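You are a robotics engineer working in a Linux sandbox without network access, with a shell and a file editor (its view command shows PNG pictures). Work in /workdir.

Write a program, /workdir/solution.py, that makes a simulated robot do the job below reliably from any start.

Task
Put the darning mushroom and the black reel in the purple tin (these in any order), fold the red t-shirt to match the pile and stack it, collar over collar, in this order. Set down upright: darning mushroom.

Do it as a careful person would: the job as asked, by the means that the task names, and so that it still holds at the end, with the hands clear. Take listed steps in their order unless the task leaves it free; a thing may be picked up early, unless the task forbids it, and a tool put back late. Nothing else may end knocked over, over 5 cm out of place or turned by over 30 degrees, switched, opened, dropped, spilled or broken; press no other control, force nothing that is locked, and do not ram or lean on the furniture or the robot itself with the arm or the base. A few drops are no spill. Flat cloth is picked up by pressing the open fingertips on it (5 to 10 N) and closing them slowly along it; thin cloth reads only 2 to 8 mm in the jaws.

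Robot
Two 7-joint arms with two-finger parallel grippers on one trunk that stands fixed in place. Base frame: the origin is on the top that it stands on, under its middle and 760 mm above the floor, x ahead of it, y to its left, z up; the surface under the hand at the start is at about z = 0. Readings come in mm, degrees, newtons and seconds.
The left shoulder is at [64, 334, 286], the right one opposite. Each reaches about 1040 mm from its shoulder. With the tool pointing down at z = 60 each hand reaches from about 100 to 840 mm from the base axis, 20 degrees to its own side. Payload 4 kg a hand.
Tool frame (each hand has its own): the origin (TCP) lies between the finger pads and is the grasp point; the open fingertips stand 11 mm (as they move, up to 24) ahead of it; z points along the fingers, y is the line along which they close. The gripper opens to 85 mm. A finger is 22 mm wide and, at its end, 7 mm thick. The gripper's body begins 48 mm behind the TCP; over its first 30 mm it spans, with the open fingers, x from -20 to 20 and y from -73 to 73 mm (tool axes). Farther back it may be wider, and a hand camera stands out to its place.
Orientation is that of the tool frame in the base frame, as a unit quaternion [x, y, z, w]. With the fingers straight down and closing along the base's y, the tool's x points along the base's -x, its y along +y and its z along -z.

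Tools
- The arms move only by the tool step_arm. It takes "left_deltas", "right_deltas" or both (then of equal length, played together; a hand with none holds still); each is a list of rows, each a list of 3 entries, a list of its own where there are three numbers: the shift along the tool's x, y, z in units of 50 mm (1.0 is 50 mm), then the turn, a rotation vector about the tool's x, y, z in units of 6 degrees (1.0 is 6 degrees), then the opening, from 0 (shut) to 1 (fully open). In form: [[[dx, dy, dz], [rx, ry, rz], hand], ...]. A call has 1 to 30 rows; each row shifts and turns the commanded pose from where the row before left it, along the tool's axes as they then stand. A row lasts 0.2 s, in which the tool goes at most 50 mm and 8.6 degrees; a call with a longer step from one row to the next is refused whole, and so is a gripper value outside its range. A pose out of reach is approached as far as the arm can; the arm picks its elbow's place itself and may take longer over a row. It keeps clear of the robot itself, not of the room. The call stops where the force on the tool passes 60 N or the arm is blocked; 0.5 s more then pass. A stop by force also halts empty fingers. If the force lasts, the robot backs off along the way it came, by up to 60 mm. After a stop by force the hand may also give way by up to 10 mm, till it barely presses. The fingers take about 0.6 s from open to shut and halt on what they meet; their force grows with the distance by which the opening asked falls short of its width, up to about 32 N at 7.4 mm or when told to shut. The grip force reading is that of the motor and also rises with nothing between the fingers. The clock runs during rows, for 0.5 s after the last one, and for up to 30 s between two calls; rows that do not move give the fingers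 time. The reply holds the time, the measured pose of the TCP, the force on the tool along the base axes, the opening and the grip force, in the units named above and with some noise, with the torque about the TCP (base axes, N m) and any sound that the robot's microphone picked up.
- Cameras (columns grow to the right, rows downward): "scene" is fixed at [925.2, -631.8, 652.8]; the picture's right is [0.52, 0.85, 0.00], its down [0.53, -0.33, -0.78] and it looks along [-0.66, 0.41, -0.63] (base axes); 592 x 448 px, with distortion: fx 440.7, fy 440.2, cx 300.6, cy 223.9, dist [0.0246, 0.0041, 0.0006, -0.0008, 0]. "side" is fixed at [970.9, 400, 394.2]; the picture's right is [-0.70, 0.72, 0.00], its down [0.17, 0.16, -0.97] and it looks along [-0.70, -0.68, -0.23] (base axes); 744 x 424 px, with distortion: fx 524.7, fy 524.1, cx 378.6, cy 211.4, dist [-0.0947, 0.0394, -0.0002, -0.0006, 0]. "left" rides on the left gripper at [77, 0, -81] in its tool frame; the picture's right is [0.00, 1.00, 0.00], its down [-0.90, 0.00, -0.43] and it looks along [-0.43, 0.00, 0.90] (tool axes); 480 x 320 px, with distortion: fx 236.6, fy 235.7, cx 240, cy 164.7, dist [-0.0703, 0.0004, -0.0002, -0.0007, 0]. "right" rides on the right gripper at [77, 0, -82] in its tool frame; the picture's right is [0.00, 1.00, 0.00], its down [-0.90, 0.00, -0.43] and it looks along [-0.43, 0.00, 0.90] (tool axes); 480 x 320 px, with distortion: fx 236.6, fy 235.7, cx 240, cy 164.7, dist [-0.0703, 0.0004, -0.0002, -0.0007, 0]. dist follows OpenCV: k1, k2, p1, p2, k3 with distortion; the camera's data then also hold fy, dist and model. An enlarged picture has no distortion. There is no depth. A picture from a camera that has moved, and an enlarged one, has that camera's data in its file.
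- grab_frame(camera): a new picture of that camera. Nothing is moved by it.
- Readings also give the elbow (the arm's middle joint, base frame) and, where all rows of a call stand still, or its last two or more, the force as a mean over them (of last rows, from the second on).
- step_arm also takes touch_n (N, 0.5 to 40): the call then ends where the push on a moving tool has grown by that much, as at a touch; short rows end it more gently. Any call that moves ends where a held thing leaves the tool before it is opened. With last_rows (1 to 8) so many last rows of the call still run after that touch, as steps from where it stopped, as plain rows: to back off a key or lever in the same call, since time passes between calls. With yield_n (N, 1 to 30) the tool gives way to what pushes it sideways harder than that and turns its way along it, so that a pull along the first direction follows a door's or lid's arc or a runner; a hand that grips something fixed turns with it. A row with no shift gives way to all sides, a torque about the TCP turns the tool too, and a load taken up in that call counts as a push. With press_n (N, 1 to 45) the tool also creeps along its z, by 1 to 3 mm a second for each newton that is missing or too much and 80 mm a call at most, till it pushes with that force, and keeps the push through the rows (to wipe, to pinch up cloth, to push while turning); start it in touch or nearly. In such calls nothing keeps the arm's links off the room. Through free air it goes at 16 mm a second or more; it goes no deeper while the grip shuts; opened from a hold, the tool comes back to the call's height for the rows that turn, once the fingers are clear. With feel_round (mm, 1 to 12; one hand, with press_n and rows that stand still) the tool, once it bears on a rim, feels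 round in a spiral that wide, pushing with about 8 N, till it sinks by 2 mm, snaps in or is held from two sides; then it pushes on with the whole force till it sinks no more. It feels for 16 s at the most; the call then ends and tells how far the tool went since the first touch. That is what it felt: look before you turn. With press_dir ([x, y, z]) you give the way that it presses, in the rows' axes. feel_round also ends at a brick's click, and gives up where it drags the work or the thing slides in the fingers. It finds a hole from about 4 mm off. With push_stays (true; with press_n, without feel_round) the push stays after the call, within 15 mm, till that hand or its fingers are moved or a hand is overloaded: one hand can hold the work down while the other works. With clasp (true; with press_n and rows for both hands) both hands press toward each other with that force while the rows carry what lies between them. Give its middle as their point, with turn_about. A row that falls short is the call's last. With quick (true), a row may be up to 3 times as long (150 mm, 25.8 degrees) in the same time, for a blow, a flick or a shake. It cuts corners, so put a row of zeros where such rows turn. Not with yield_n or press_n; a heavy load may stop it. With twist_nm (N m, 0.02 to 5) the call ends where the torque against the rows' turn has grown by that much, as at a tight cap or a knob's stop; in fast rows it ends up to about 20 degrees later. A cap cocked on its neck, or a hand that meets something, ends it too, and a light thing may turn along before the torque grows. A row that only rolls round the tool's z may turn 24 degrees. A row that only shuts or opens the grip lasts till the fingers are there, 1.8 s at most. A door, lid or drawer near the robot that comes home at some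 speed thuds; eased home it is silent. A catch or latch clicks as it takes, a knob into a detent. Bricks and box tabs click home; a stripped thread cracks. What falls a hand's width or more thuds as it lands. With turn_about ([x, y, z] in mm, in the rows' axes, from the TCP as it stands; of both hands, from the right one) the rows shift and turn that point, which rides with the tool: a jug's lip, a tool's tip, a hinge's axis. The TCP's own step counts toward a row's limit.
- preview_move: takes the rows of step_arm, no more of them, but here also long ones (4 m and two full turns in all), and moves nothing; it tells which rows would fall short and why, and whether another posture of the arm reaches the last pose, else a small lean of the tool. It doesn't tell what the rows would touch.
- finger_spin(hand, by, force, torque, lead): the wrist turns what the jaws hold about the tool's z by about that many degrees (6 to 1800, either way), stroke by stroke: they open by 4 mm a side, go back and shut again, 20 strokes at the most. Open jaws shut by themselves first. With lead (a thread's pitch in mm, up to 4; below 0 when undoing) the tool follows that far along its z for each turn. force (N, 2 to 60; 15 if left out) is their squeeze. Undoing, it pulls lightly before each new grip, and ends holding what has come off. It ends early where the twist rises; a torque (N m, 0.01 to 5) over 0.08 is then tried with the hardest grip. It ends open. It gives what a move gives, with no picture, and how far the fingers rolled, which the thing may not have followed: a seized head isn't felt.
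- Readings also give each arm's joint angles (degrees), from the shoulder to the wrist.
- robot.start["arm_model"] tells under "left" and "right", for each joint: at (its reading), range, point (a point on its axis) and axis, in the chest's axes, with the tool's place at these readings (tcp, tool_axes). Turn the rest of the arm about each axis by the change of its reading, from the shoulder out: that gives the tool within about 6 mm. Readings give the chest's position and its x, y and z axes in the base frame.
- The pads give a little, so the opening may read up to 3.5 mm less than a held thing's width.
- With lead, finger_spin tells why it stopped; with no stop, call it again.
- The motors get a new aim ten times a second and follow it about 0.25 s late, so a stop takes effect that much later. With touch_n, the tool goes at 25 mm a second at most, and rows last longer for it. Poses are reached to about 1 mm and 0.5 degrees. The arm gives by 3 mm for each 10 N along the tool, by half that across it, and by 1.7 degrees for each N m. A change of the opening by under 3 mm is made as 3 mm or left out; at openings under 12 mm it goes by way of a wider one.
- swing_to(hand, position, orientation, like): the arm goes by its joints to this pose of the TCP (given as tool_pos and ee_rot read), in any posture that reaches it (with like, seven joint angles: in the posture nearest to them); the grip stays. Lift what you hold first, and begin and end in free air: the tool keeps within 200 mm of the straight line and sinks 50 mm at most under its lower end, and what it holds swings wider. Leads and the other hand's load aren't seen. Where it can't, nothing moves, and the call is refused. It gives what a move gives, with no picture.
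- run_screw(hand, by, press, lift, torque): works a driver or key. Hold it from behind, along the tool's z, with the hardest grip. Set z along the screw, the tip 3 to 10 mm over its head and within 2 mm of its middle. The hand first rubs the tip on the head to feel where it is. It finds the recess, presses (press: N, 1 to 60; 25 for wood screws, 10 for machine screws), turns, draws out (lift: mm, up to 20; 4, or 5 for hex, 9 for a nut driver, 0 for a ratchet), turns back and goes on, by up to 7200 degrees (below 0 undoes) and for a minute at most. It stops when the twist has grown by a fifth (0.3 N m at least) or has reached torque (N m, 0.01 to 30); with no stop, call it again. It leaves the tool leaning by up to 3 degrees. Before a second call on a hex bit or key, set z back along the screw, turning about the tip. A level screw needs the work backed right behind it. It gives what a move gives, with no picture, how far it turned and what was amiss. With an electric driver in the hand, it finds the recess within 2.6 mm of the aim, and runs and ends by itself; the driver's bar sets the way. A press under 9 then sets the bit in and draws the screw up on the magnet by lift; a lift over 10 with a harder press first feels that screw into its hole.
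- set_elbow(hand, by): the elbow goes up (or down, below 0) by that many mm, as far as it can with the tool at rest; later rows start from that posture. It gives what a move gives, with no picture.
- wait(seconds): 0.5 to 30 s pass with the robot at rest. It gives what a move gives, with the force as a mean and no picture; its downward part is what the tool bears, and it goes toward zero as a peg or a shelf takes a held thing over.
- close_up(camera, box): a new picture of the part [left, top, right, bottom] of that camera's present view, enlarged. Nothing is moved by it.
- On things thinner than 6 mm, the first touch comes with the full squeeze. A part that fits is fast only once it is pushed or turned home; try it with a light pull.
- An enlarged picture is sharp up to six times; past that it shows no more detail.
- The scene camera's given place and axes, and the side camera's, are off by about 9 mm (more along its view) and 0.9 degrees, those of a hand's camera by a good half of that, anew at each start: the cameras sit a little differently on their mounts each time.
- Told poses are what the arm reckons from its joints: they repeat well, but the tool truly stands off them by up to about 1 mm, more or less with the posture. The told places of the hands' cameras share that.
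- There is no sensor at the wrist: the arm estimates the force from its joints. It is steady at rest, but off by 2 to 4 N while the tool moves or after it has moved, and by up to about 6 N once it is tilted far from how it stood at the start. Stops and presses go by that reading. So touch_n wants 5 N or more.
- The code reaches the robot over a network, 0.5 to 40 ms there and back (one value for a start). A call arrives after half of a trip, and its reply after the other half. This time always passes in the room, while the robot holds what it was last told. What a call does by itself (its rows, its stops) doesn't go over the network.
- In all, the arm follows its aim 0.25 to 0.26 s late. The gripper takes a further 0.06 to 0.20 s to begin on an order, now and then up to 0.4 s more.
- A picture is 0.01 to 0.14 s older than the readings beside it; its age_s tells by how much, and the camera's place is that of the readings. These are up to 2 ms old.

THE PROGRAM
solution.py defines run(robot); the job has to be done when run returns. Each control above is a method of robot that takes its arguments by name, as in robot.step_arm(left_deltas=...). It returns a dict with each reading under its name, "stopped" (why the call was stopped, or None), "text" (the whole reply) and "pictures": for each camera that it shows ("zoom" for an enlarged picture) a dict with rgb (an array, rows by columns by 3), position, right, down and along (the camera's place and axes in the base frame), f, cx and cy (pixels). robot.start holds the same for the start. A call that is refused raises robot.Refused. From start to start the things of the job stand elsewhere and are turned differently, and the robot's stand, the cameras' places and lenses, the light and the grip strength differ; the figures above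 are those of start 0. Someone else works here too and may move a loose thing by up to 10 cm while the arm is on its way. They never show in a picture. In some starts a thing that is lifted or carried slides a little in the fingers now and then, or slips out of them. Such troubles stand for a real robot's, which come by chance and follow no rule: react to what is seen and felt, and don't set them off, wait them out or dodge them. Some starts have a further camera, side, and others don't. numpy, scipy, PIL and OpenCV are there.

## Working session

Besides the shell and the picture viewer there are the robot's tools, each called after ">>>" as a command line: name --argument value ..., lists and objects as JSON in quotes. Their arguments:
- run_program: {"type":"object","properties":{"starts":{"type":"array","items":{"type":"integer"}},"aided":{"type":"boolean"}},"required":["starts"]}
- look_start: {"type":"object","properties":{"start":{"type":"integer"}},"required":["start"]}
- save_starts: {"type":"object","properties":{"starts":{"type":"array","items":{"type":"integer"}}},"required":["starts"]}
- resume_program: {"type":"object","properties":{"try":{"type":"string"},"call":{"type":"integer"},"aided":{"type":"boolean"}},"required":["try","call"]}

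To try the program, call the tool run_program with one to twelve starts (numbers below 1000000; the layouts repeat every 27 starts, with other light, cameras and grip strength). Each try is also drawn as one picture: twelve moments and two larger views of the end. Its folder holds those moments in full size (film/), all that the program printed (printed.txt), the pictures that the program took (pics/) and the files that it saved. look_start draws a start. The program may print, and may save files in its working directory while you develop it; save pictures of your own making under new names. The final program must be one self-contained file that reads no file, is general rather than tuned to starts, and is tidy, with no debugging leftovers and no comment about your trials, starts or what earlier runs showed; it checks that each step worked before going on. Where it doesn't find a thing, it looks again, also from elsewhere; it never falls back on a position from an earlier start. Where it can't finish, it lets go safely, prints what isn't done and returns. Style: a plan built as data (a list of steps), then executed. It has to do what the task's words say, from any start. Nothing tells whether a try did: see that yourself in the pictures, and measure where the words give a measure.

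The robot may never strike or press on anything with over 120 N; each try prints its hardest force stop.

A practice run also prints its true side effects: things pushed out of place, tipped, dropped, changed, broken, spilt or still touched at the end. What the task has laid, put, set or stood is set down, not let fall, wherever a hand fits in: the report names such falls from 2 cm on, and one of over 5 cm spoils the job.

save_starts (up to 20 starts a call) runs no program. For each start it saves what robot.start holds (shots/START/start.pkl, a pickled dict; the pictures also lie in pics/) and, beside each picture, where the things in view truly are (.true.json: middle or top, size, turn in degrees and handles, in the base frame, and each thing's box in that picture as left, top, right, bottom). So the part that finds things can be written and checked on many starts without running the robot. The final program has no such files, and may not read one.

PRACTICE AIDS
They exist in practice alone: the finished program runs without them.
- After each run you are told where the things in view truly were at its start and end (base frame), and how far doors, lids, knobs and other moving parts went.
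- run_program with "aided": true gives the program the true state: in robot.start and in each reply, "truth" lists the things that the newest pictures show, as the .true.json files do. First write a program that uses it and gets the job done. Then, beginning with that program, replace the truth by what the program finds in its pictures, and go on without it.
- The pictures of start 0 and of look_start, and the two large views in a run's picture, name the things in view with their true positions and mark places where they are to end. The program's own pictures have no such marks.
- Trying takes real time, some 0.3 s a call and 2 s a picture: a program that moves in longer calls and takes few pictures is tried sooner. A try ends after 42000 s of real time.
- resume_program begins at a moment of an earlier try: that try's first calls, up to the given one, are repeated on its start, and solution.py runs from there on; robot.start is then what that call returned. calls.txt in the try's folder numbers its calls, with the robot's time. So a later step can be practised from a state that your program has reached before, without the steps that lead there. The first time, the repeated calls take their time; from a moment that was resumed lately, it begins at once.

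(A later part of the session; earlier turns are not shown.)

>>> run_program --starts '[0,1,2,3,4,5,6,7,8,9,11,12]' --aided true

```text
start 0: the program ran to its end; ended at 373 s after 293 calls; force stops 0; side effects: none; picture: runs/011_start0/film.png
truly, at the start (base frame, mm): darning mushroom middle [199.0, -119.0, 41.0], turned 135.0 degrees; purple tin top [311.0, -191.0, 13.0], turned 135.0 degrees; black reel middle [221.0, -47.0, 29.0], turned 135.0 degrees; red t-shirt middle [683.0, -362.0, 32.0], its own corners (two of the hem, then the upper outer ends) [[736.0, -303.0, 1.0], [691.0, -360.0, 1.0], [579.0, -328.0, 1.0], [776.0, -378.0, 1.0]], the middle of its top edge [608.0, -406.0, 5.0], 20% lying open; bottle cap middle [351.0, -717.0, 185.0], turned 147.0 degrees; folded yellow t-shirt middle [441.0, -11.0, 40.0], turned 136.0 degrees; water bottle middle [351.0, -717.0, 94.0], turned 147.0 degrees; folded teal t-shirt middle [436.0, -5.0, 19.0], turned 134.0 degrees; white pile board middle [438.0, -7.0, 5.0], turned 135.0 degrees; crumpled tissue middle [320.0, -629.0, 8.0], its own corners [[343.0, -640.0, 0.0], [324.0, -607.0, 0.0], [301.0, -620.0, 0.0], [315.0, -656.0, 0.0]], 56% lying open; butterfly ornament middle [111.0, -741.0, 295.0], turned 135.0 degrees; tub lid middle [339.0, -834.0, 115.0], turned 139.0 degrees; purple tin middle [311.0, -191.0, 27.0], turned 135.0 degrees; bead loop middle [456.0, -751.0, 5.0], turned to 0.0 degrees (shut -35.0, open 35.0); door key middle [491.0, -755.0, 7.0], turned to 0.0 degrees (shut -35.0, open 35.0); blue door tag middle [511.0, -753.0, 4.0], turned to -0.0 degrees (shut -35.0, open 35.0)
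truly, at the end (base frame, mm): darning mushroom middle [327.0, -214.0, 45.0], turned 133.0 degrees; purple tin top [311.0, -191.0, 13.0], turned 135.0 degrees; black reel middle [281.0, -173.0, 33.0], turned 141.0 degrees; red t-shirt middle [540.0, -378.0, 8.0], its own corners (two of the hem, then the upper outer ends) [[361.0, -479.0, 17.0], [341.0, -401.0, 16.0], [618.0, -346.0, 11.0], [603.0, -313.0, 17.0]], the middle of its top edge [719.0, -303.0, 2.0], 52% lying open; crumpled tissue middle [320.0, -629.0, 8.0], its own corners [[343.0, -640.0, 0.0], [324.0, -608.0, 0.0], [301.0, -620.0, 0.0], [315.0, -656.0, 0.0]], 56% lying open; water bottle middle [351.0, -717.0, 94.0], turned 147.0 degrees; bottle cap middle [351.0, -717.0, 185.0], turned 147.0 degrees; purple tin middle [311.0, -191.0, 27.0], turned 135.0 degrees; small work board middle [272.0, -152.0, 5.0], turned 135.0 degrees; tissue pack middle [210.0, -715.0, 26.0]; bead loop middle [456.0, -751.0, 5.0], turned to 0.0 degrees (shut -35.0, open 35.0); door key middle [491.0, -755.0, 7.0], turned to 0.0 degrees (shut -35.0, open 35.0); blue door tag middle [511.0, -753.0, 4.0], turned to -0.0 degrees (shut -35.0, open 35.0); bunch of keys middle [479.0, -786.0, 4.0], turned 135.0 degrees; tub lid middle [339.0, -834.0, 115.0], turned 139.0 degrees; black door tag middle [505.0, -784.0, 2.0], turned to -0.0 degrees (shut -35.0, open 35.0)
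truly, parts that move: bead loop turns from -35 (shut) to 35 (open) degrees: 0 at the start, 0 to 0 on the way, 0 at the end; door key turns from -35 (shut) to 35 (open) degrees: 0 at the start, 0 to 0 on the way, 0 at the end; blue door tag turns from -35 (shut) to 35 (open) degrees: -0 at the start, -0 to -0 on the way, -0 at the end; black door tag turns from -35 (shut) to 35 (open) degrees: -0 at the start, -0 to -0 on the way, -0 at the end; key fob turns from -35 (shut) to 35 (open) degrees: -0 at the start, -0 to -0 on the way, -0 at the end; cellar key turns from -35 (shut) to 35 (open) degrees: 0 at the start, 0 to 0 on the way, 0 at the end
fold up its hem: the cloth is not in the fingers
fold up its hem: the cloth is not where it was seen
not done: fold up its hem; stack it on the pile

start 1: the program ran to its end; ended at 469 s after 339 calls; force stops 0; side effects: none; picture: runs/011_start1/film.png
truly, at the start (base frame, mm): darning mushroom middle [157.0, 375.0, 41.0], turned 90.0 degrees; purple tin top [185.0, 245.0, 13.0], turned 90.0 degrees; black reel middle [223.0, 410.0, 29.0], turned 90.0 degrees; red t-shirt middle [333.0, -121.0, 32.0], its own corners (two of the hem, then the upper outer ends) [[254.0, -125.0, 1.0], [326.0, -116.0, 1.0], [382.0, -219.0, 1.0], [278.0, -44.0, 1.0]], the middle of its top edge [417.0, -143.0, 5.0], 20% lying open; folded yellow t-shirt middle [404.0, 280.0, 40.0], turned 91.0 degrees; folded teal t-shirt middle [405.0, 288.0, 19.0], turned 89.0 degrees; white pile board middle [405.0, 285.0, 5.0], turned 90.0 degrees; wrist strap middle [224.0, 630.0, 2.0]; small work board middle [185.0, 300.0, 5.0], turned 90.0 degrees; charging cable plug middle [175.0, 648.0, 3.0], turned 126.0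 degrees; purple tin middle [185.0, 245.0, 27.0], turned 90.0 degrees
truly, at the end (base frame, mm): darning mushroom middle [194.0, 213.0, 45.0], turned -15.0 degrees; purple tin top [185.0, 245.0, 13.0], turned 90.0 degrees; black reel middle [183.0, 279.0, 33.0], turned 105.0 degrees; red t-shirt middle [403.0, -147.0, 15.0], its own corners (two of the hem, then the upper outer ends) [[499.0, -401.0, 2.0], [455.0, -247.0, 2.0], [300.0, -44.0, 5.0], [408.0, -84.0, 1.0]], the middle of its top edge [360.0, 12.0, 25.0], 38% lying open; purple tin middle [185.0, 245.0, 27.0], turned 90.0 degrees; folded yellow t-shirt middle [404.0, 280.0, 40.0], turned 91.0 degrees; folded teal t-shirt middle [405.0, 288.0, 19.0], turned 89.0 degrees; white pile board middle [405.0, 285.0, 5.0], turned 90.0 degrees; small work board middle [185.0, 300.0, 5.0], turned 90.0 degrees
truly, parts that move: blue door tag turns from -35 (shut) to 35 (open) degrees: -0 at the start, -0 to -0 on the way, -0 at the end; door key turns from -35 (shut) to 35 (open) degrees: 0 at the start, 0 to 0 on the way, 0 at the end; bead loop turns from -35 (shut) to 35 (open) degrees: 0 at the start, 0 to 0 on the way, 0 at the end; black door tag turns from -35 (shut) to 35 (open) degrees: -0 at the start, -0 to -0 on the way, -0 at the end; key fob turns from -35 (shut) to 35 (open) degrees: -0 at the start, -0 to -0 on the way, -0 at the end; remote plus key slides from 0 (shut) to 2 (open) mm: -0 at the start, -0 to -0 on the way, -0 at the end; remote minus key slides from 0 (shut) to 2 (open) mm: -0 at the start, -0 to -0 on the way, -0 at the end; remote power key slides from 0 (shut) to 2 (open) mm: -0 at the start, -0 to -0 on the way, -0 at the end
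spread the shirt face down: a hand did not reach its pose
spread the shirt face down: the cloth is not in the fingers
spread the shirt face down: the cloth is not in the fingers
spread the shirt face down: a hand did not reach its pose
spread the shirt face down: the cloth is not where it was seen
spread the shirt face down: the cloth is not where it was seen
not done: spread the shirt face down; fold in its left side; fold in its right side; fold up its hem; stack it on the pile

start 2: the program ran to its end; ended at 138 s after 139 calls; force stops 0; side effects: none; picture: runs/011_start2/film.png
truly, at the start (base frame, mm): darning mushroom middle [157.0, 375.0, 41.0], turned 90.0 degrees; purple tin top [185.0, 245.0, 13.0], turned 90.0 degrees; black reel middle [223.0, 410.0, 29.0], turned 90.0 degrees; red t-shirt middle [327.0, -139.0, 32.0], its own corners (two of the hem, then the upper outer ends) [[406.0, -134.0, 1.0], [334.0, -143.0, 1.0], [278.0, -41.0, 1.0], [382.0, -216.0, 1.0]], the middle of its top edge [243.0, -117.0, 5.0], 20% lying open; folded yellow t-shirt middle [405.0, 260.0, 40.0], turned 91.0 degrees; folded teal t-shirt middle [406.0, 269.0, 19.0], turned 89.0 degrees; white pile board middle [406.0, 265.0, 5.0], turned 90.0 degrees; purple tin middle [185.0, 245.0, 27.0], turned 90.0 degrees; wrist strap middle [224.0, 630.0, 2.0]; small work board middle [185.0, 300.0, 5.0], turned 90.0 degrees; charging cable plug middle [175.0, 648.0, 3.0], turned 126.0 degrees
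truly, at the end (base frame, mm): darning mushroom middle [182.0, 215.0, 45.0], turned 107.0 degrees; purple tin top [185.0, 245.0, 13.0], turned 90.0 degrees; black reel middle [179.0, 277.0, 33.0], turned 93.0 degrees; red t-shirt middle [378.0, -157.0, 11.0], its own corners (two of the hem, then the upper outer ends) [[507.0, 38.0, 10.0], [322.0, -67.0, 14.0], [281.0, -398.0, 1.0], [417.0, 25.0, 9.0]], the middle of its top edge [245.0, -148.0, 2.0], 51% lying open; blue shorts middle [431.0, -541.0, 31.0], its own corners (two of the hem, then the upper outer ends) [[480.0, -557.0, 1.0], [438.0, -441.0, 1.0], [397.0, -490.0, 1.0], [400.0, -534.0, 1.0]], the middle of its top edge [338.0, -571.0, 5.0], 26% lying open; blue door tag middle [-71.0, -294.0, 4.0], turned to -0.0 degrees (shut -35.0, open 35.0); door key middle [-87.0, -281.0, 7.0], turned to 0.0 degrees (shut -35.0, open 35.0); black door tag middle [-97.0, -311.0, 2.0], turned to -0.0 degrees (shut -35.0, open 35.0); bead loop middle [-108.0, -254.0, 5.0], turned to 0.0 degrees (shut -35.0, open 35.0); bunch of keys middle [-117.0, -294.0, 4.0], turned 90.0 degrees
truly, parts that move: blue door tag turns from -35 (shut) to 35 (open) degrees: -0 at the start, -0 to -0 on the way, -0 at the end; door key turns from -35 (shut) to 35 (open) degrees: 0 at the start, 0 to 0 on the way, 0 at the end; bead loop turns from -35 (shut) to 35 (open) degrees: 0 at the start, 0 to 0 on the way, 0 at the end; black door tag turns from -35 (shut) to 35 (open) degrees: -0 at the start, -0 to -0 on the way, -0 at the end; key fob turns from -35 (shut) to 35 (open) degrees: -0 at the start, -0 to -0 on the way, -0 at the end
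put the darning mushroom in the tin: the darning mushroom is not where it was seen
spread the shirt face down: a hand did not reach its pose
spread the shirt face down: a hand did not reach its pose
spread the shirt face down: a hand did not reach its pose
spread the shirt face down: a hand did not reach its pose
spread the shirt face down: a hand did not reach its pose
spread the shirt face down: a hand did not reach its pose
not done: spread the shirt face down; fold in its left side; fold in its right side; fold up its hem; stack it on the pile

start 3: the program ran to its end; ended at 640 s after 494 calls; force stops 0; side effects: darning tin tipped; darning tin was pushed out of place; child tee is still touched; picture: runs/011_start3/film.png
truly, at the start (base frame, mm): darning mushroom middle [242.0, -165.0, 41.0], turned 133.0 degrees; purple tin top [351.0, -242.0, 13.0], turned 133.0 degrees; black reel middle [267.0, -95.0, 29.0], turned 133.0 degrees; red t-shirt middle [674.0, -345.0, 32.0], its own corners (two of the hem, then the upper outer ends) [[622.0, -404.0, 1.0], [666.0, -347.0, 1.0], [779.0, -379.0, 1.0], [581.0, -329.0, 1.0]], the middle of its top edge [749.0, -301.0, 5.0], 20% lying open; bottle cap middle [351.0, -717.0, 185.0], turned 147.0 degrees; folded yellow t-shirt middle [446.0, -8.0, 40.0], turned 135.0 degrees; folded teal t-shirt middle [441.0, 0.0, 19.0], turned 132.0 degrees; water bottle middle [351.0, -717.0, 94.0], turned 147.0 degrees; crumpled tissue middle [320.0, -629.0, 8.0], its own corners [[343.0, -640.0, 0.0], [324.0, -607.0, 0.0], [301.0, -620.0, 0.0], [315.0, -656.0, 0.0]], 56% lying open; white pile board middle [444.0, -3.0, 5.0], turned 134.0 degrees; purple tin middle [351.0, -242.0, 27.0],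 turned 133.0 degrees; butterfly ornament middle [111.0, -741.0, 295.0], turned 135.0 degrees; small work board middle [314.0, -202.0, 5.0], turned 133.0 degrees; aerial cable end middle [-10.0, -599.0, 363.0]; tissue pack middle [210.0, -715.0, 26.0]; tub lid middle [339.0, -834.0, 115.0], turned 139.0 degrees
truly, at the end (base frame, mm): darning mushroom middle [246.0, -338.0, 19.0], turned -105.0 degrees; purple tin top [253.0, -281.0, 44.0], turned 133.0 degrees; red t-shirt middle [450.0, 6.0, 63.0], its own corners (two of the hem, then the upper outer ends) [[443.0, -141.0, 29.0], [356.0, 18.0, 58.0], [407.0, -31.0, 57.0], [453.0, -42.0, 56.0]], the middle of its top edge [373.0, -83.0, 52.0], 31% lying open; folded yellow t-shirt middle [447.0, -8.0, 40.0], turned 135.0 degrees; folded teal t-shirt middle [441.0, 0.0, 19.0], turned 132.0 degrees; white pile board middle [444.0, -3.0, 5.0], turned 134.0 degrees; small work board middle [322.0, -177.0, 5.0], turned 138.0 degrees; wrist strap middle [67.0, 109.0, 2.0]; purple tin middle [251.0, -283.0, 30.0], turned 133.0 degrees
truly, parts that move: bead loop turns from -35 (shut) to 35 (open) degrees: 0 at the start, 0 to 0 on the way, 0 at the end; door key turns from -35 (shut) to 35 (open) degrees: 0 at the start, 0 to 0 on the way, 0 at the end; blue door tag turns from -35 (shut) to 35 (open) degrees: -0 at the start, -0 to -0 on the way, -0 at the end; cellar key turns from -35 (shut) to 35 (open) degrees: 0 at the start, 0 to 0 on the way, 0 at the end; black door tag turns from -35 (shut) to 35 (open) degrees: -0 at the start, -0 to -0 on the way, -0 at the end; key fob turns from -35 (shut) to 35 (open) degrees: -0 at the start, -0 to -0 on the way, -0 at the end; remote plus key slides from 0 (shut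) to 2 (open) mm: -0 at the start, -0 to -0 on the way, -0 at the end
put the darning mushroom in the tin: the darning mushroom is not where it was seen
spread the shirt face down: the cloth is not in the fingers
spread the shirt face down: the cloth is not in the fingers
fold in its left side: the cloth is not where it was seen
fold in its right side: the cloth is not where it was seen
, up, gap in steps))
                     ^^^^^^^^^^^^^^^^^^^^^^^^^^^^^
  File "solution.py", line 407, in move
    self.send(list(part), options)
    ~~~~~~~~~^^^^^^^^^^^^^^^^^^^^^
  File "solution.py", line 427, in send
    self.reply = self.robot.step_arm(**deltas, **options)
                 ~~~~~~~~~~~~~~~~~~~^^^^^^^^^^^^^^^^^^^^^
  File "solution.py", line 1694, in step_arm
    if time.time() - DEV["t0"] > DEV.get("limit", 8400): raise RuntimeError("dev time limit")
                                                         ^^^^^^^^^^^^^^^^^^^^^^^^^^^^^^^^^^^^
RuntimeError: dev time limit

start 4: the program ran to its end; ended at 615 s after 459 calls; force stops 0; side effects: used tissue was pushed out of place; child tee is still touched; picture: runs/011_start4/film.png
truly, at the start (base frame, mm): darning mushroom middle [199.0, -119.0, 41.0], turned 135.0 degrees; purple tin top [311.0, -191.0, 13.0], turned 135.0 degrees; black reel middle [221.0, -47.0, 29.0], turned 135.0 degrees; red t-shirt middle [683.0, -362.0, 32.0], its own corners (two of the hem, then the upper outer ends) [[736.0, -303.0, 1.0], [691.0, -360.0, 1.0], [579.0, -328.0, 1.0], [776.0, -378.0, 1.0]], the middle of its top edge [608.0, -406.0, 5.0], 20% lying open; bottle cap middle [351.0, -717.0, 185.0], turned 147.0 degrees; water bottle middle [351.0, -717.0, 94.0], turned 147.0 degrees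; folded yellow t-shirt middle [424.0, 10.0, 40.0], turned 138.0 degrees; butterfly ornament middle [111.0, -741.0, 295.0], turned 135.0 degrees; crumpled tissue middle [320.0, -629.0, 8.0], its own corners [[343.0, -640.0, 0.0], [324.0, -607.0, 0.0], [301.0, -620.0, 0.0], [315.0, -656.0, 0.0]], 56% lying open; folded teal t-shirt middle [418.0, 14.0, 19.0], turned 136.0 degrees; white pile board middle [421.0, 15.0, 5.0], turned 137.0 degrees; aerial cable end middle [-10.0, -599.0, 363.0]; tub lid middle [339.0, -834.0, 115.0], turned 139.0 degrees; purple tin middle [311.0, -191.0, 27.0], turned 135.0 degrees; tissue pack middle [210.0, -715.0, 26.0]; small work board middle [272.0, -152.0, 5.0], turned 135.0 degrees
truly, at the end (base frame, mm): darning mushroom middle [334.0, -214.0, 45.0], turned 134.0 degrees; purple tin top [311.0, -191.0, 13.0], turned 135.0 degrees; black reel middle [288.0, -168.0, 33.0], turned 134.0 degrees; red t-shirt middle [573.0, -360.0, 6.0], its own corners (two of the hem, then the upper outer ends) [[463.0, -587.0, 4.0], [366.0, -417.0, 20.0], [620.0, -241.0, 27.0], [749.0, -426.0, 1.0]], the middle of its top edge [726.0, -236.0, 2.0], 75% lying open; purple tin middle [311.0, -191.0, 27.0], turned 135.0 degrees; small work board middle [272.0, -152.0, 5.0], turned 135.0 degrees; folded yellow t-shirt middle [424.0, 10.0, 40.0], turned 138.0 degrees; white pile board middle [421.0, 15.0, 5.0], turned 137.0 degrees; folded teal t-shirt middle [418.0, 14.0, 19.0], turned 136.0 degrees; thread spool middle [56.0, -201.0, 12.0], turned -151.0 degrees; crumpled tissue middle [877.0, -397.0, 6.0], its own corners [[899.0, -392.0, 1.0], [871.0, -382.0, 0.0], [856.0, -402.0, 1.0], [891.0, -420.0, 2.0]], 51% lying open
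truly, parts that move: bead loop turns from -35 (shut) to 35 (open) degrees: 0 at the start, 0 to 0 on the way, 0 at the end; door key turns from -35 (shut) to 35 (open) degrees: 0 at the start, 0 to 0 on the way, 0 at the end; blue door tag turns from -35 (shut) to 35 (open) degrees: -0 at the start, -0 to -0 on the way, -0 at the end; cellar key turns from -35 (shut) to 35 (open) degrees: 0 at the start, 0 to 0 on the way, 0 at the end; black door tag turns from -35 (shut) to 35 (open) degrees: -0 at the start, -0 to -0 on the way, -0 at the end; key fob turns from -35 (shut) to 35 (open) degrees: -0 at the start, -0 to -0 on the way, -0 at the end
spread the shirt face down: the cloth is not in the fingers
^^^^^^^^^^^^^^^^^^^^^^^^^^^
              rows=5)
              ^^^^^^^
  File "solution.py", line 407, in move
    self.send(list(part), options)
    ~~~~~~~~~^^^^^^^^^^^^^^^^^^^^^
  File "solution.py", line 427, in send
    self.reply = self.robot.step_arm(**deltas, **options)
                 ~~~~~~~~~~~~~~~~~~~^^^^^^^^^^^^^^^^^^^^^
  File "solution.py", line 1694, in step_arm
    if time.time() - DEV["t0"] > DEV.get("limit", 8400): raise RuntimeError("dev time limit")
                                                         ^^^^^^^^^^^^^^^^^^^^^^^^^^^^^^^^^^^^
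RuntimeError: dev time limit

start 5: the program ran to its end; ended at 599 s after 435 calls; force stops 0; side effects: child tee is still touched; picture: runs/011_start5/film.png
truly, at the start (base frame, mm): darning mushroom middle [157.0, 375.0, 41.0], turned 90.0 degrees; purple tin top [185.0, 245.0, 13.0], turned 90.0 degrees; black reel middle [223.0, 410.0, 29.0], turned 90.0 degrees; red t-shirt middle [333.0, -121.0, 32.0], its own corners (two of the hem, then the upper outer ends) [[254.0, -125.0, 1.0], [326.0, -116.0, 1.0], [382.0, -219.0, 1.0], [278.0, -44.0, 1.0]], the middle of its top edge [417.0, -143.0, 5.0], 20% lying open; folded yellow t-shirt middle [404.0, 280.0, 40.0], turned 91.0 degrees; wrist strap middle [224.0, 630.0, 2.0]; folded teal t-shirt middle [405.0, 289.0, 19.0], turned 89.0 degrees; white pile board middle [405.0, 285.0, 5.0], turned 90.0 degrees; charging cable plug middle [175.0, 648.0, 3.0], turned 126.0 degrees; power bank middle [139.0, 715.0, 12.0], turned 80.0 degrees; purple tin middle [185.0, 245.0, 27.0], turned 90.0 degrees
truly, at the end (base frame, mm): darning mushroom middle [186.0, 210.0, 45.0], turned 90.0 degrees; purple tin top [185.0, 245.0, 13.0], turned 90.0 degrees; black reel middle [186.0, 276.0, 33.0], turned 90.0 degrees; red t-shirt middle [421.0, -161.0, 13.0], its own corners (two of the hem, then the upper outer ends) [[495.0, -401.0, 6.0], [448.0, -180.0, 2.0], [418.0, 111.0, 13.0], [416.0, -277.0, 5.0]], the middle of its top edge [448.0, -136.0, 16.0], 40% lying open; folded yellow t-shirt middle [404.0, 280.0, 40.0], turned 91.0 degrees; folded teal t-shirt middle [405.0, 289.0, 19.0], turned 89.0 degrees; white pile board middle [405.0, 285.0, 5.0], turned 90.0 degrees; purple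 tin middle [185.0, 245.0, 27.0], turned 90.0 degrees; small work board middle [185.0, 300.0, 5.0], turned 90.0 degrees; cream card box right side middle [287.0, 168.0, -341.0], turned to 0.0 degrees (shut 90.0, open 0.0); cream card box right back ear middle [287.0, 285.0, -341.0], turned to 0.0 degrees (shut 90.0, open 0.0)
truly, parts that move: cream card box lid turns from 90 (shut) to 0 (open) degrees: 0 at the start, 0 to 0 on the way, 0 at the end; cream card box back wall turns from 90 (shut) to 0 (open) degrees: -0 at the start, -0 to -0 on the way, -0 at the end; cream card box right lid wing turns from 90 (shut) to 0 (open) degrees: 0 at the start, 0 to 0 on the way, 0 at the end; cream card box right back ear turns from 90 (shut) to 0 (open) degrees: 0 at the start, 0 to 0 on the way, 0 at the end; blue door tag turns from -35 (shut) to 35 (open) degrees: -0 at the start, -0 to -0 on the way, -0 at the end; door key turns from -35 (shut) to 35 (open) degrees: 0 at the start, 0 to 0 on the way, 0 at the end; bead loop turns from -35 (shut) to 35 (open) degrees: 0 at the start, 0 to 0 on the way, 0 at the end; cream card box inner wall turns from 90 (shut) to 0 (open) degrees: -0 at the start, -0 to -0 on the way, -0 at the end
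spread the shirt face down: a hand did not reach its pose
spread the shirt face down: the cloth is not in the fingers
spread the shirt face down: the cloth is not in the fingers
spread the shirt face down: a hand did not reach its pose
spread the shirt face down: the cloth is not in the fingers
, up, gap in steps))
                     ^^^^^^^^^^^^^^^^^^^^^^^^^^^^^
  File "solution.py", line 407, in move
    self.send(list(part), options)
    ~~~~~~~~~^^^^^^^^^^^^^^^^^^^^^
  File "solution.py", line 427, in send
    self.reply = self.robot.step_arm(**deltas, **options)
                 ~~~~~~~~~~~~~~~~~~~^^^^^^^^^^^^^^^^^^^^^
  File "solution.py", line 1694, in step_arm
    if time.time() - DEV["t0"] > DEV.get("limit", 8400): raise RuntimeError("dev time limit")
                                                         ^^^^^^^^^^^^^^^^^^^^^^^^^^^^^^^^^^^^
RuntimeError: dev time limit

start 6: the program ran to its end; ended at 221 s after 189 calls; force stops 0; side effects: none; picture: runs/011_start6/film.png
truly, at the start (base frame, mm): darning mushroom middle [157.0, 375.0, 41.0], turned 90.0 degrees; purple tin top [185.0, 245.0, 13.0], turned 90.0 degrees; black reel middle [223.0, 410.0, 29.0], turned 90.0 degrees; red t-shirt middle [330.0, -143.0, 35.0], its own corners (two of the hem, then the upper outer ends) [[323.0, -187.0, 1.0], [303.0, -137.0, 2.0], [320.0, -27.0, 1.0], [388.0, -183.0, 1.0]], the middle of its top edge [331.0, -114.0, 56.0], 18% lying open; folded yellow t-shirt middle [404.0, 280.0, 40.0], turned 91.0 degrees; folded teal t-shirt middle [405.0, 288.0, 19.0], turned 89.0 degrees; white pile board middle [405.0, 285.0, 5.0], turned 90.0 degrees; wrist strap middle [224.0, 630.0, 2.0]; small work board middle [185.0, 300.0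, 5.0], turned 90.0 degrees; charging cable plug middle [175.0, 648.0, 3.0], turned 126.0 degrees; purple tin middle [185.0, 245.0, 27.0], turned 90.0 degrees
truly, at the end (base frame, mm): darning mushroom middle [157.0, 375.0, 41.0], turned 90.0 degrees; purple tin top [184.0, 243.0, 13.0], turned 90.0 degrees; black reel middle [178.0, 199.0, 33.0], turned 134.0 degrees; red t-shirt middle [248.0, -505.0, 27.0], its own corners (two of the hem, then the upper outer ends) [[300.0, -458.0, 6.0], [197.0, -387.0, 7.0], [341.0, -443.0, 1.0], [306.0, -593.0, 1.0]], the middle of its top edge [199.0, -537.0, 37.0], 22% lying open; bottle cap middle [-159.0, -155.0, 185.0], turned 102.0 degrees; water bottle middle [-159.0, -155.0, 94.0], turned 102.0 degrees; tub lid middle [-250.0, -230.0, 115.0], turned 94.0 degrees; black lead middle [-357.0, -284.0, 229.0]
truly, parts that move: door key turns from -35 (shut) to 35 (open) degrees: 0 at the start, 0 to 0 on the way, 0 at the end; blue door tag turns from -35 (shut) to 35 (open) degrees: -0 at the start, -0 to -0 on the way, -0 at the end; bead loop turns from -35 (shut) to 35 (open) degrees: 0 at the start, 0 to 0 on the way, 0 at the end; black door tag turns from -35 (shut) to 35 (open) degrees: -0 at the start, -0 to -0 on the way, -0 at the end; key fob turns from -35 (shut) to 35 (open) degrees: -0 at the start, -0 to -0 on the way, -0 at the end
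put the darning mushroom in the tin: a hand did not reach its pose
put the darning mushroom in the tin: a hand did not reach its pose
put the darning mushroom in the tin: a hand did not reach its pose
put the darning mushroom in the tin: a hand did not reach its pose
put the black reel in the tin: a hand did not reach its pose
spread the shirt face down: the cloth is not in the fingers
spread the shirt face down: a hand did not reach its pose
spread the shirt face down: a hand did not reach its pose
spread the shirt face down: a hand did not reach its pose
spread the shirt face down: a hand did not reach its pose
spread the shirt face down: a hand did not reach its pose
not done: put the darning mushroom in the tin; spread the shirt face down; fold in its left side; fold in its right side; fold up its hem; stack it on the pile

start 7: the program ran to its end; ended at 204 s after 150 calls; force stops 0; side effects: none; picture: runs/011_start7/film.png
truly, at the start (base frame, mm): darning mushroom middle [157.0, 375.0, 41.0], turned 90.0 degrees; purple tin top [185.0, 245.0, 13.0], turned 90.0 degrees; black reel middle [223.0, 410.0, 29.0], turned 90.0 degrees; red t-shirt middle [333.0, -121.0, 32.0], its own corners (two of the hem, then the upper outer ends) [[254.0, -125.0, 1.0], [326.0, -116.0, 1.0], [382.0, -219.0, 1.0], [278.0, -44.0, 1.0]], the middle of its top edge [417.0, -143.0, 5.0], 20% lying open; folded yellow t-shirt middle [404.0, 280.0, 40.0], turned 91.0 degrees; folded teal t-shirt middle [405.0, 289.0, 19.0], turned 89.0 degrees; white pile board middle [405.0, 285.0, 5.0], turned 90.0 degrees; purple tin middle [185.0, 245.0, 27.0], turned 90.0 degrees; wrist strap middle [224.0, 630.0, 2.0]; small work board middle [185.0, 300.0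, 5.0], turned 90.0 degrees
truly, at the end (base frame, mm): darning mushroom middle [187.0, 216.0, 45.0], turned 90.0 degrees; purple tin top [185.0, 245.0, 13.0], turned 90.0 degrees; black reel middle [183.0, 277.0, 33.0], turned 104.0 degrees; red t-shirt middle [373.0, -167.0, 6.0], its own corners (two of the hem, then the upper outer ends) [[445.0, 102.0, 9.0], [260.0, -149.0, 18.0], [541.0, -378.0, 5.0], [208.0, -84.0, 1.0]], the middle of its top edge [291.0, -311.0, 2.0], 64% lying open; blue shorts middle [431.0, -541.0, 31.0], its own corners (two of the hem, then the upper outer ends) [[480.0, -557.0, 1.0], [438.0, -441.0, 1.0], [397.0, -490.0, 1.0], [400.0, -534.0, 1.0]], the middle of its top edge [338.0, -571.0, 5.0], 26% lying open; purple tin middle [185.0, 245.0, 27.0], turned 90.0 degrees; crumpled tissue middle [-118.0, -71.0, 8.0], its own corners [[-110.0, -95.0, 0.0], [-100.0, -59.0, 0.0], [-125.0, -51.0, 0.0], [-141.0, -87.0, 0.0]], 56% lying open; water bottle middle [-159.0, -155.0, 94.0], turned 102.0 degrees; bottle cap middle [-159.0, -155.0, 185.0], turned 102.0 degrees; blue door tag middle [-71.0, -294.0, 4.0], turned to -0.0 degrees (shut -35.0, open 35.0); door key middle [-87.0, -281.0, 7.0], turned to 0.0 degrees (shut -35.0, open 35.0); bead loop middle [-108.0, -254.0, 5.0], turned to 0.0 degrees (shut -35.0, open 35.0); small work board middle [185.0, 300.0, 5.0], turned 90.0 degrees; black door tag middle [-97.0, -311.0, 2.0], turned to -0.0 degrees (shut -35.0, open 35.0); bunch of keys middle [-117.0, -294.0, 4.0], turned 90.0 degrees; folded yellow t-shirt middle [404.0, 280.0, 40.0], turned 91.0 degrees
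truly, parts that move: cream card box right lid wing turns from 90 (shut) to 0 (open) degrees: 0 at the start, 0 to 0 on the way, 0 at the end; cream card box right back ear turns from 90 (shut) to 0 (open) degrees: 0 at the start, 0 to 0 on the way, 0 at the end; blue door tag turns from -35 (shut) to 35 (open) degrees: -0 at the start, -0 to -0 on the way, -0 at the end; door key turns from -35 (shut) to 35 (open) degrees: 0 at the start, 0 to 0 on the way, 0 at the end; bead loop turns from -35 (shut) to 35 (open) degrees: 0 at the start, 0 to 0 on the way, 0 at the end; black door tag turns from -35 (shut) to 35 (open) degrees: -0 at the start, -0 to -0 on the way, -0 at the end
spread the shirt face down: the cloth is not where it was seen
spread the shirt face down: the cloth is not where it was seen
spread the shirt face down: the cloth is not where it was seen
spread the shirt face down: the cloth is not where it was seen
spread the shirt face down: the cloth is not where it was seen
spread the shirt face down: the cloth is not where it was seen
not done: spread the shirt face down; fold in its left side; fold in its right side; fold up its hem; stack it on the pile

start 8: the program ran to its end; ended at 629 s after 458 calls; force stops 0; side effects: none; picture: runs/011_start8/film.png
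truly, at the start (base frame, mm): darning mushroom middle [199.0, -119.0, 41.0], turned 135.0 degrees; purple tin top [311.0, -191.0, 13.0], turned 135.0 degrees; black reel middle [221.0, -47.0, 29.0], turned 135.0 degrees; red t-shirt middle [688.0, -363.0, 35.0], its own corners (two of the hem, then the upper outer ends) [[714.0, -398.0, 1.0], [665.0, -377.0, 2.0], [600.0, -288.0, 1.0], [757.0, -350.0, 1.0]], the middle of its top edge [668.0, -341.0, 56.0], 18% lying open; bottle cap middle [351.0, -717.0, 185.0], turned 147.0 degrees; water bottle middle [351.0, -717.0, 94.0], turned 147.0 degrees; folded yellow t-shirt middle [443.0, -7.0, 40.0], turned 134.0 degrees; butterfly ornament middle [111.0, -741.0, 295.0], turned 135.0 degrees; folded teal t-shirt middle [437.0, 1.0, 19.0], turned 132.0 degrees; crumpled tissue middle [320.0, -629.0, 8.0], its own corners [[343.0, -640.0, 0.0], [324.0, -607.0, 0.0], [301.0, -620.0, 0.0], [315.0, -656.0, 0.0]], 56% lying open; white pile board middle [441.0, -3.0, 5.0], turned 133.0 degrees; tub lid middle [339.0, -834.0, 115.0], turned 139.0 degrees; aerial cable end middle [-10.0, -599.0, 363.0]; purple tin middle [311.0, -191.0, 27.0], turned 135.0 degrees; tissue pack middle [210.0, -715.0, 26.0]; small work board middle [272.0, -152.0, 5.0], turned 135.0 degrees
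truly, at the end (base frame, mm): darning mushroom middle [335.0, -209.0, 45.0], turned 133.0 degrees; black reel middle [287.0, -170.0, 33.0], turned 135.0 degrees; red t-shirt middle [590.0, -427.0, 7.0], its own corners (two of the hem, then the upper outer ends) [[492.0, -442.0, 2.0], [672.0, -674.0, 5.0], [401.0, -553.0, 13.0], [705.0, -176.0, 8.0]], the middle of its top edge [483.0, -305.0, 2.0], 66% lying open; blue door tag middle [511.0, -753.0, 4.0], turned to -0.0 degrees (shut -35.0, open 35.0); cellar key middle [506.0, -761.0, 1.0], turned to 0.0 degrees (shut -35.0, open 35.0); door key middle [491.0, -755.0, 7.0], turned to 0.0 degrees (shut -35.0, open 35.0); black door tag middle [505.0, -784.0, 2.0], turned to -0.0 degrees (shut -35.0, open 35.0); bead loop middle [456.0, -751.0, 5.0], turned to 0.0 degrees (shut -35.0, open 35.0); bunch of keys middle [479.0, -786.0, 4.0], turned 135.0 degrees; folded yellow t-shirt middle [443.0, -7.0, 40.0], turned 134.0 degrees; key fob middle [456.0, -822.0, 7.0], turned to -0.0 degrees (shut -35.0, open 35.0); folded teal t-shirt middle [437.0, 1.0, 19.0], turned 132.0 degrees; white pile board middle [441.0, -3.0, 5.0], turned 133.0 degrees; blue shorts middle [1041.0, -573.0, 31.0], its own corners (two of the hem, then the upper outer ends) [[1087.0, -549.0, 1.0], [976.0, -497.0, 1.0], [981.0, -561.0, 1.0], [1014.0, -590.0, 1.0]], the middle of its top edge [996.0, -660.0, 5.0], 26% lying open; water bottle middle [347.0, -718.0, 94.0], turned 151.0 degrees; bottle cap middle [347.0, -718.0, 185.0], turned 151.0 degrees
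truly, parts that move: bead loop turns from -35 (shut) to 35 (open) degrees: 0 at the start, 0 to 0 on the way, 0 at the end; door key turns from -35 (shut) to 35 (open) degrees: 0 at the start, 0 to 0 on the way, 0 at the end; blue door tag turns from -35 (shut) to 35 (open) degrees: -0 at the start, -0 to -0 on the way, -0 at the end; cream card box back wall turns from 90 (shut) to 0 (open) degrees: -0 at the start, -0 to -0 on the way, -0 at the end; cream card box right back ear turns from 90 (shut) to 0 (open) degrees: 0 at the start, 0 to 0 on the way, 0 at the end; cream card box right front ear turns from 90 (shut) to 0 (open) degrees: -0 at the start, -0 to -0 on the way, -0 at the end; cream card box inner wall turns from 90 (shut) to 0 (open) degrees: -0 at the start, -0 to -0 on the way, -0 at the end; cream card box wall top turns from 90 (shut) to 0 (open) degrees: -0 at the start, -0 to -0 on the way, -0 at the end
spread the shirt face down: a hand did not reach its pose
spread the shirt face down: a hand did not reach its pose
spread the shirt face down: the cloth is not in the fingers
e(self.pose, goal))
    ~~~~~~~~~^^^^^^^^^^^^^^^^^^^^^^^^^^^^^^^^^^^^^^
  File "solution.py", line 407, in move
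    self.send(list(part), options)
    ~~~~~~~~~^^^^^^^^^^^^^^^^^^^^^
  File "solution.py", line 427, in send
    self.reply = self.robot.step_arm(**deltas, **options)
                 ~~~~~~~~~~~~~~~~~~~^^^^^^^^^^^^^^^^^^^^^
  File "solution.py", line 1694, in step_arm
    if time.time() - DEV["t0"] > DEV.get("limit", 8400): raise RuntimeError("dev time limit")
                                                         ^^^^^^^^^^^^^^^^^^^^^^^^^^^^^^^^^^^^
RuntimeError: dev time limit

start 9: the program ran to its end; ended at 432 s after 311 calls; force stops 0; side effects: none; picture: runs/011_start9/film.png
truly, at the start (base frame, mm): darning mushroom middle [199.0, -119.0, 41.0], turned 135.0 degrees; purple tin top [311.0, -191.0, 13.0], turned 135.0 degrees; black reel middle [221.0, -47.0, 29.0], turned 135.0 degrees; red t-shirt middle [688.0, -363.0, 35.0], its own corners (two of the hem, then the upper outer ends) [[714.0, -398.0, 1.0], [665.0, -377.0, 2.0], [600.0, -288.0, 1.0], [757.0, -350.0, 1.0]], the middle of its top edge [668.0, -341.0, 56.0], 18% lying open; bottle cap middle [351.0, -717.0, 185.0], turned 147.0 degrees; folded yellow t-shirt middle [436.0, 5.0, 40.0], turned 136.0 degrees; water bottle middle [351.0, -717.0, 94.0], turned 147.0 degrees; folded teal t-shirt middle [431.0, 11.0, 19.0], turned 134.0 degrees; crumpled tissue middle [320.0, -629.0, 8.0], its own corners [[343.0, -640.0, 0.0], [324.0, -607.0, 0.0], [301.0, -620.0, 0.0], [315.0, -656.0, 0.0]], 56% lying open; white pile board middle [433.0, 9.0, 5.0], turned 135.0 degrees; butterfly ornament middle [111.0, -741.0, 295.0], turned 135.0 degrees; tub lid middle [339.0, -834.0, 115.0], turned 139.0 degrees; bead loop middle [456.0, -751.0, 5.0], turned to 0.0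 degrees (shut -35.0, open 35.0); purple tin middle [311.0, -191.0, 27.0], turned 135.0 degrees; door key middle [491.0, -755.0, 7.0], turned to 0.0 degrees (shut -35.0, open 35.0); blue door tag middle [511.0, -753.0, 4.0], turned to -0.0 degrees (shut -35.0, open 35.0)
truly, at the end (base frame, mm): darning mushroom middle [328.0, -213.0, 45.0], turned 133.0 degrees; purple tin top [310.0, -190.0, 13.0], turned 134.0 degrees; black reel middle [291.0, -155.0, 33.0], turned 134.0 degrees; red t-shirt middle [470.0, -405.0, 11.0], its own corners (two of the hem, then the upper outer ends) [[405.0, -408.0, 2.0], [471.0, -554.0, 2.0], [426.0, -609.0, 9.0], [488.0, -144.0, 16.0]], the middle of its top edge [542.0, -383.0, 30.0], 40% lying open; bottle cap middle [351.0, -717.0, 185.0], turned 147.0 degrees; water bottle middle [351.0, -717.0, 94.0], turned 147.0 degrees; crumpled tissue middle [299.0, -567.0, 8.0], its own corners [[305.0, -542.0, 0.0], [277.0, -568.0, 0.0], [294.0, -588.0, 0.0], [326.0, -566.0, 0.0]], 58% lying open; bead loop middle [456.0, -751.0, 5.0], turned to 0.0 degrees (shut -35.0, open 35.0); folded yellow t-shirt middle [436.0, 5.0, 40.0], turned 136.0 degrees; door key middle [495.0, -757.0, 7.0], turned to -12.9 degrees (shut -35.0, open 35.0); folded teal t-shirt middle [431.0, 11.0, 19.0], turned 134.0 degrees; blue door tag middle [511.0, -753.0, 4.0], turned to -0.0 degrees (shut -35.0, open 35.0); white pile board middle [433.0, 9.0, 5.0], turned 135.0 degrees; cellar key middle [506.0, -761.0, 1.0], turned to 0.0 degrees (shut -35.0, open 35.0); purple tin middle [310.0, -190.0, 27.0], turned 134.0 degrees; bunch of keys middle [479.0, -786.0, 4.0], turned 135.0 degrees
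truly, parts that move: bead loop turns from -35 (shut) to 35 (open) degrees: 0 at the start, 0 to 0 on the way, 0 at the end; door key turns from -35 (shut) to 35 (open) degrees: 0 at the start, -12.9 to 0 on the way, -12.9 at the end; blue door tag turns from -35 (shut) to 35 (open) degrees: -0 at the start, -0 to -0 on the way, -0 at the end; cellar key turns from -35 (shut) to 35 (open) degrees: 0 at the start, 0 to 0 on the way, 0 at the end; black door tag turns from -35 (shut) to 35 (open) degrees: -0 at the start, -0 to -0 on the way, -0 at the end; key fob turns from -35 (shut) to 35 (open) degrees: -0 at the start, -0 to -0 on the way, -0 at the end
spread the shirt face down: the cloth is not where it was seen
spread the shirt face down: the cloth is not in the fingers
spread the shirt face down: the cloth is not where it was seen
spread the shirt face down: the cloth is not in the fingers
spread the shirt face down: the cloth is not in the fingers
spread the shirt face down: the cloth is not in the fingers
not done: spread the shirt face down; fold in its left side; fold in its right side; fold up its hem; stack it on the pile

start 11: the program ran to its end; ended at 295 s after 357 calls; force stops 0; side effects: none; picture: runs/011_start11/film.png
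truly, at the start (base frame, mm): darning mushroom middle [153.0, 176.0, 41.0], turned 88.0 degrees; purple tin top [177.0, 45.0, 13.0], turned 88.0 degrees; black reel middle [221.0, 209.0, 29.0], turned 88.0 degrees; red t-shirt middle [331.0, -343.0, 35.0], its own corners (two of the hem, then the upper outer ends) [[323.0, -387.0, 1.0], [303.0, -337.0, 2.0], [321.0, -227.0, 1.0], [388.0, -382.0, 1.0]], the middle of its top edge [331.0, -313.0, 56.0], 18% lying open; folded yellow t-shirt middle [410.0, 73.0, 40.0], turned 93.0 degrees; folded teal t-shirt middle [409.0, 80.0, 19.0], turned 90.0 degrees; white pile board middle [411.0, 78.0, 5.0], turned 92.0 degrees; purple tin middle [177.0, 45.0, 27.0], turned 88.0 degrees; small work board middle [179.0, 100.0, 5.0], turned 88.0 degrees
truly, at the end (base frame, mm): darning mushroom middle [151.0, -3.0, 45.0], turned 88.0 degrees; purple tin top [173.0, 41.0, 13.0], turned 87.0 degrees; black reel middle [182.0, 53.0, 25.0], turned -64.0 degrees; red t-shirt middle [418.0, 59.0, 63.0], its own corners (two of the hem, then the upper outer ends) [[351.0, -28.0, 24.0], [339.0, 114.0, 57.0], [363.0, 76.0, 57.0], [373.0, 53.0, 71.0]], the middle of its top edge [301.0, 42.0, 52.0], 31% lying open; folded yellow t-shirt middle [410.0, 73.0, 40.0], turned 93.0 degrees; folded teal t-shirt middle [409.0, 80.0, 19.0], turned 90.0 degrees; white pile board middle [411.0, 78.0, 5.0], turned 92.0 degrees
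truly, parts that move: blue door tag turns from -35 (shut) to 35 (open) degrees: -0 at the start, -0 to -0 on the way, -0 at the end; door key turns from -35 (shut) to 35 (open) degrees: 0 at the start, 0 to 0 on the way, 0 at the end; bead loop turns from -35 (shut) to 35 (open) degrees: 0 at the start, 0 to 0 on the way, 0 at the end; black door tag turns from -35 (shut) to 35 (open) degrees: -0 at the start, -0 to -0 on the way, -0 at the end; key fob turns from -35 (shut) to 35 (open) degrees: -0 at the start, -0 to -0 on the way, -0 at the end; remote minus key slides from 0 (shut) to 2 (open) mm: -0 at the start, -0 to -0 on the way, -0 at the end; remote plus key slides from 0 (shut) to 2 (open) mm: -0 at the start, -0 to -0 on the way, -0 at the end; remote power key slides from 0 (shut) to 2 (open) mm: -0 at the start, -0 to -0 on the way, -0 at the end
put the black reel in the tin: the black reel is not to be seen standing
put the black reel in the tin: the black reel is not to be seen standing
put the black reel in the tin: the black reel is not to be seen standing
put the black reel in the tin: the black reel is not to be seen standing
not done: put the black reel in the tin

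start 12: the program ran to its end; ended at 338 s after 258 calls; force stops 0; side effects: none; picture: runs/011_start12/film.png
truly, at the start (base frame, mm): darning mushroom middle [231.0, -154.0, 41.0], turned 130.0 degrees; purple tin top [336.0, -235.0, 13.0], turned 130.0 degrees; black reel middle [259.0, -85.0, 29.0], turned 130.0 degrees; red t-shirt middle [683.0, -362.0, 32.0], its own corners (two of the hem, then the upper outer ends) [[736.0, -303.0, 1.0], [691.0, -360.0, 1.0], [579.0, -328.0, 1.0], [776.0, -378.0, 1.0]], the middle of its top edge [608.0, -406.0, 5.0], 20% lying open; folded yellow t-shirt middle [441.0, -11.0, 40.0], turned 136.0 degrees; folded teal t-shirt middle [436.0, -5.0, 19.0], turned 134.0 degrees; white pile board middle [438.0, -7.0, 5.0], turned 135.0 degrees; bottle cap middle [351.0, -717.0, 185.0], turned 147.0 degrees; water bottle middle [351.0, -717.0, 94.0], turned 147.0 degrees; crumpled tissue middle [320.0, -629.0, 8.0], its own corners [[343.0, -640.0, 0.0], [324.0, -607.0, 0.0], [301.0, -620.0, 0.0], [315.0, -656.0, 0.0]], 56% lying open; purple tin middle [336.0, -235.0, 27.0], turned 130.0 degrees; butterfly ornament middle [112.0, -741.0, 295.0], turned 135.0 degrees; small work board middle [300.0, -193.0, 5.0], turned 130.0 degrees; aerial cable end middle [-10.0, -599.0, 363.0]; tub lid middle [339.0, -834.0, 115.0], turned 139.0 degrees; tissue pack middle [210.0, -715.0, 26.0]
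truly, at the end (base frame, mm): darning mushroom middle [349.0, -256.0, 45.0], turned 130.0 degrees; purple tin top [333.0, -231.0, 13.0], turned 128.0 degrees; black reel middle [312.0, -207.0, 33.0], turned 130.0 degrees; red t-shirt middle [451.0, -13.0, 62.0], its own corners (two of the hem, then the upper outer ends) [[525.0, -120.0, 2.0], [365.0, -45.0, 61.0], [429.0, -42.0, 66.0], [451.0, -97.0, 52.0]], the middle of its top edge [347.0, -78.0, 51.0], 32% lying open; folded yellow t-shirt middle [441.0, -11.0, 40.0], turned 136.0 degrees; folded teal t-shirt middle [436.0, -5.0, 19.0], turned 134.0 degrees; white pile board middle [438.0, -7.0, 5.0], turned 135.0 degrees; small work board middle [300.0, -193.0, 5.0], turned 130.0 degrees; purple tin middle [333.0, -231.0, 27.0], turned 128.0 degrees
truly, parts that move: cream card box right lid wing turns from 90 (shut) to 0 (open) degrees: 0 at the start, 0 to 0 on the way, 0 at the end; blue door tag turns from -35 (shut) to 35 (open) degrees: -0 at the start, -0 to -0 on the way, -0 at the end; door key turns from -35 (shut) to 35 (open) degrees: 0 at the start, 0 to 0 on the way, 0 at the end; cellar key turns from -35 (shut) to 35 (open) degrees: 0 at the start, 0 to 0 on the way, 0 at the end; bead loop turns from -35 (shut) to 35 (open) degrees: 0 at the start, 0 to 0 on the way, 0 at the end; black door tag turns from -35 (shut) to 35 (open) degrees: -0 at the start, -0 to -0 on the way, -0 at the end; key fob turns from -35 (shut) to 35 (open) degrees: -0 at the start, -0 to -0 on the way, -0 at the end
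fold up its hem: the cloth is not in the fingers
all steps are done
```

```bash
cd /workdir; cat runs/011_start*/log.txt | grep '^  !' | sed 's/[0-9.-]\+/N/g' | cut -c1-200 | sort | uniq -c | sort -rn | head -30; for s in 2 6; do echo == $s; grep -B2 -A0 "trouble in" runs/011_start$s/log.txt | grep -v "trouble in" | cut -c1-330 | head -14; done
```

```text
     42   ! left hand out of reach, approached as far as the arm can: row N (row N: the arm would meet the other arm; short by N mm and N degrees)
     21   ! left hand out of reach, approached as far as the arm can: row N (row N: the arm would meet the robot's body; short by N mm and N degrees)
     13   ! stopped in row N (left hand): the force on the tool changed by as much as was asked; the commanded pose now lies on the row's line, as far along as the tool got
     11   ! stopped in row N (right hand): the force on the tool changed by as much as was asked; the commanded pose now lies on the row's line, as far along as the tool got
      7   ! right hand out of reach, approached as far as the arm can: row N (row N: the arm would meet the other arm; short by N mm and N degrees)
      1   ! right hand out of reach, approached as far as the arm can: row N (row N: the arm would meet the robot's body; short by N mm and N degrees)
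== 2
  . approach t=35.1 n18 [15s] r [136 392 87 158 -33 14] e0 F[-2 0 2] g48.4 j[64 70 -18 36 -20 75 93]
FIND p010_approach_right.pkl darning mushroom False [149, 386]  true [188.0, 376.0, 41.0] 0
--
  . pinch t=110.8 n17 [4s] l [286 -413 150 -125 7 -19] e61 F[2 0 -2] g40.3 j[81 64 8 38 4 62 -60] | r [330 -599 419 -45 0 0] e1 F[-2 0 0] g38.9 j[-4 12 56 72 -11 100 13]
  ! left hand out of reach, approached as far as the arm can: row 1 (row 1: the arm would meet the other arm; short by 30.0 mm and 0.0 degrees)
--
  . pinch t=116.1 n17 [4s] l [285 -413 150 -120 7 -19] e61 F[2 0 -2] g40.3 j[81 64 8 38 4 62 -60] | r [330 -599 419 -45 0 0] e1 F[-2 0 0] g38.9 j[-4 12 56 72 -11 100 13]
  ! left hand out of reach, approached as far as the arm can: row 1 (row 1: the arm would meet the other arm; short by 30.0 mm and 0.0 degrees)
--
  . pinch t=121.4 n17 [4s] l [286 -413 150 -125 7 -19] e61 F[2 0 -2] g40.3 j[81 64 8 38 4 62 -60] | r [330 -599 419 -45 0 0] e1 F[-2 0 0] g38.9 j[-4 12 56 72 -11 100 13]
  ! left hand out of reach, approached as far as the arm can: row 1 (row 1: the arm would meet the other arm; short by 30.0 mm and 0.0 degrees)
--
  . pinch t=126.7 n17 [4s] l [285 -413 150 -120 7 -19] e61 F[2 0 -2] g40.3 j[81 64 8 38 4 62 -60] | r [330 -599 419 -45 0 0] e1 F[-2 0 0] g38.9 j[-4 12 56 72 -11 100 13]
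  ! left hand out of reach, approached as far as the arm can: row 1 (row 1: the arm would meet the other arm; short by 30.0 mm and 0.0 degrees)
== 6
  . approach t=36.3 n17 [13s] r [134 373 85 -22 -28 11] e74 F[1 -2 2] g49.2 j[72 60 10 40 -41 84 -79]
  ! right hand out of reach, approached as far as the arm can: row 15 (row 15: the arm would meet the robot's body; short by 14.0 mm and 4.0 degrees)
--
  . approach t=44.9 n30 [13s] l [389 140 420 -30 0 0] e96 F[-11 -2 1] g85.6 j[37 -1 -2 87 6 98 -59] | r [144 379 84 -23 -22 9] e278 F[11 0 0] g49.2 j[52 39 9 68 -46 84 -27]
  ! right hand out of reach, approached as far as the arm can: row 15 (row 15: the arm would meet the other arm; short by 10.0 mm and 7.0 degrees)
--
  ! left hand out of reach, approached as far as the arm can: row 8 (row 8: the arm would meet the other arm; short by 12.0 mm and 6.0 degrees)
  ! right hand out of reach, approached as far as the arm can: row 8 (row 8: the arm would meet the other arm; short by 6.0 mm and 3.0 degrees)
--
  ! left hand out of reach, approached as far as the arm can: row 18 (row 18: the arm would meet the other arm; short by 6.0 mm and 4.0 degrees)
  ! right hand out of reach, approached as far as the arm can: row 18 (row 18: the arm would meet the other arm; short by 6.0 mm and 4.0 degrees)
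--
  . approach t=65.9 n16 [11s] r [221 399 66 78 3 12] e105 F[1 -1 1] g52.0 j[50 63 -23 46 -27 71 38]
  ! right hand out of reach, approached as far as the arm can: row 9 (row 9: the arm would meet the other arm; short by 6.0 mm and 7.0 degrees)
```

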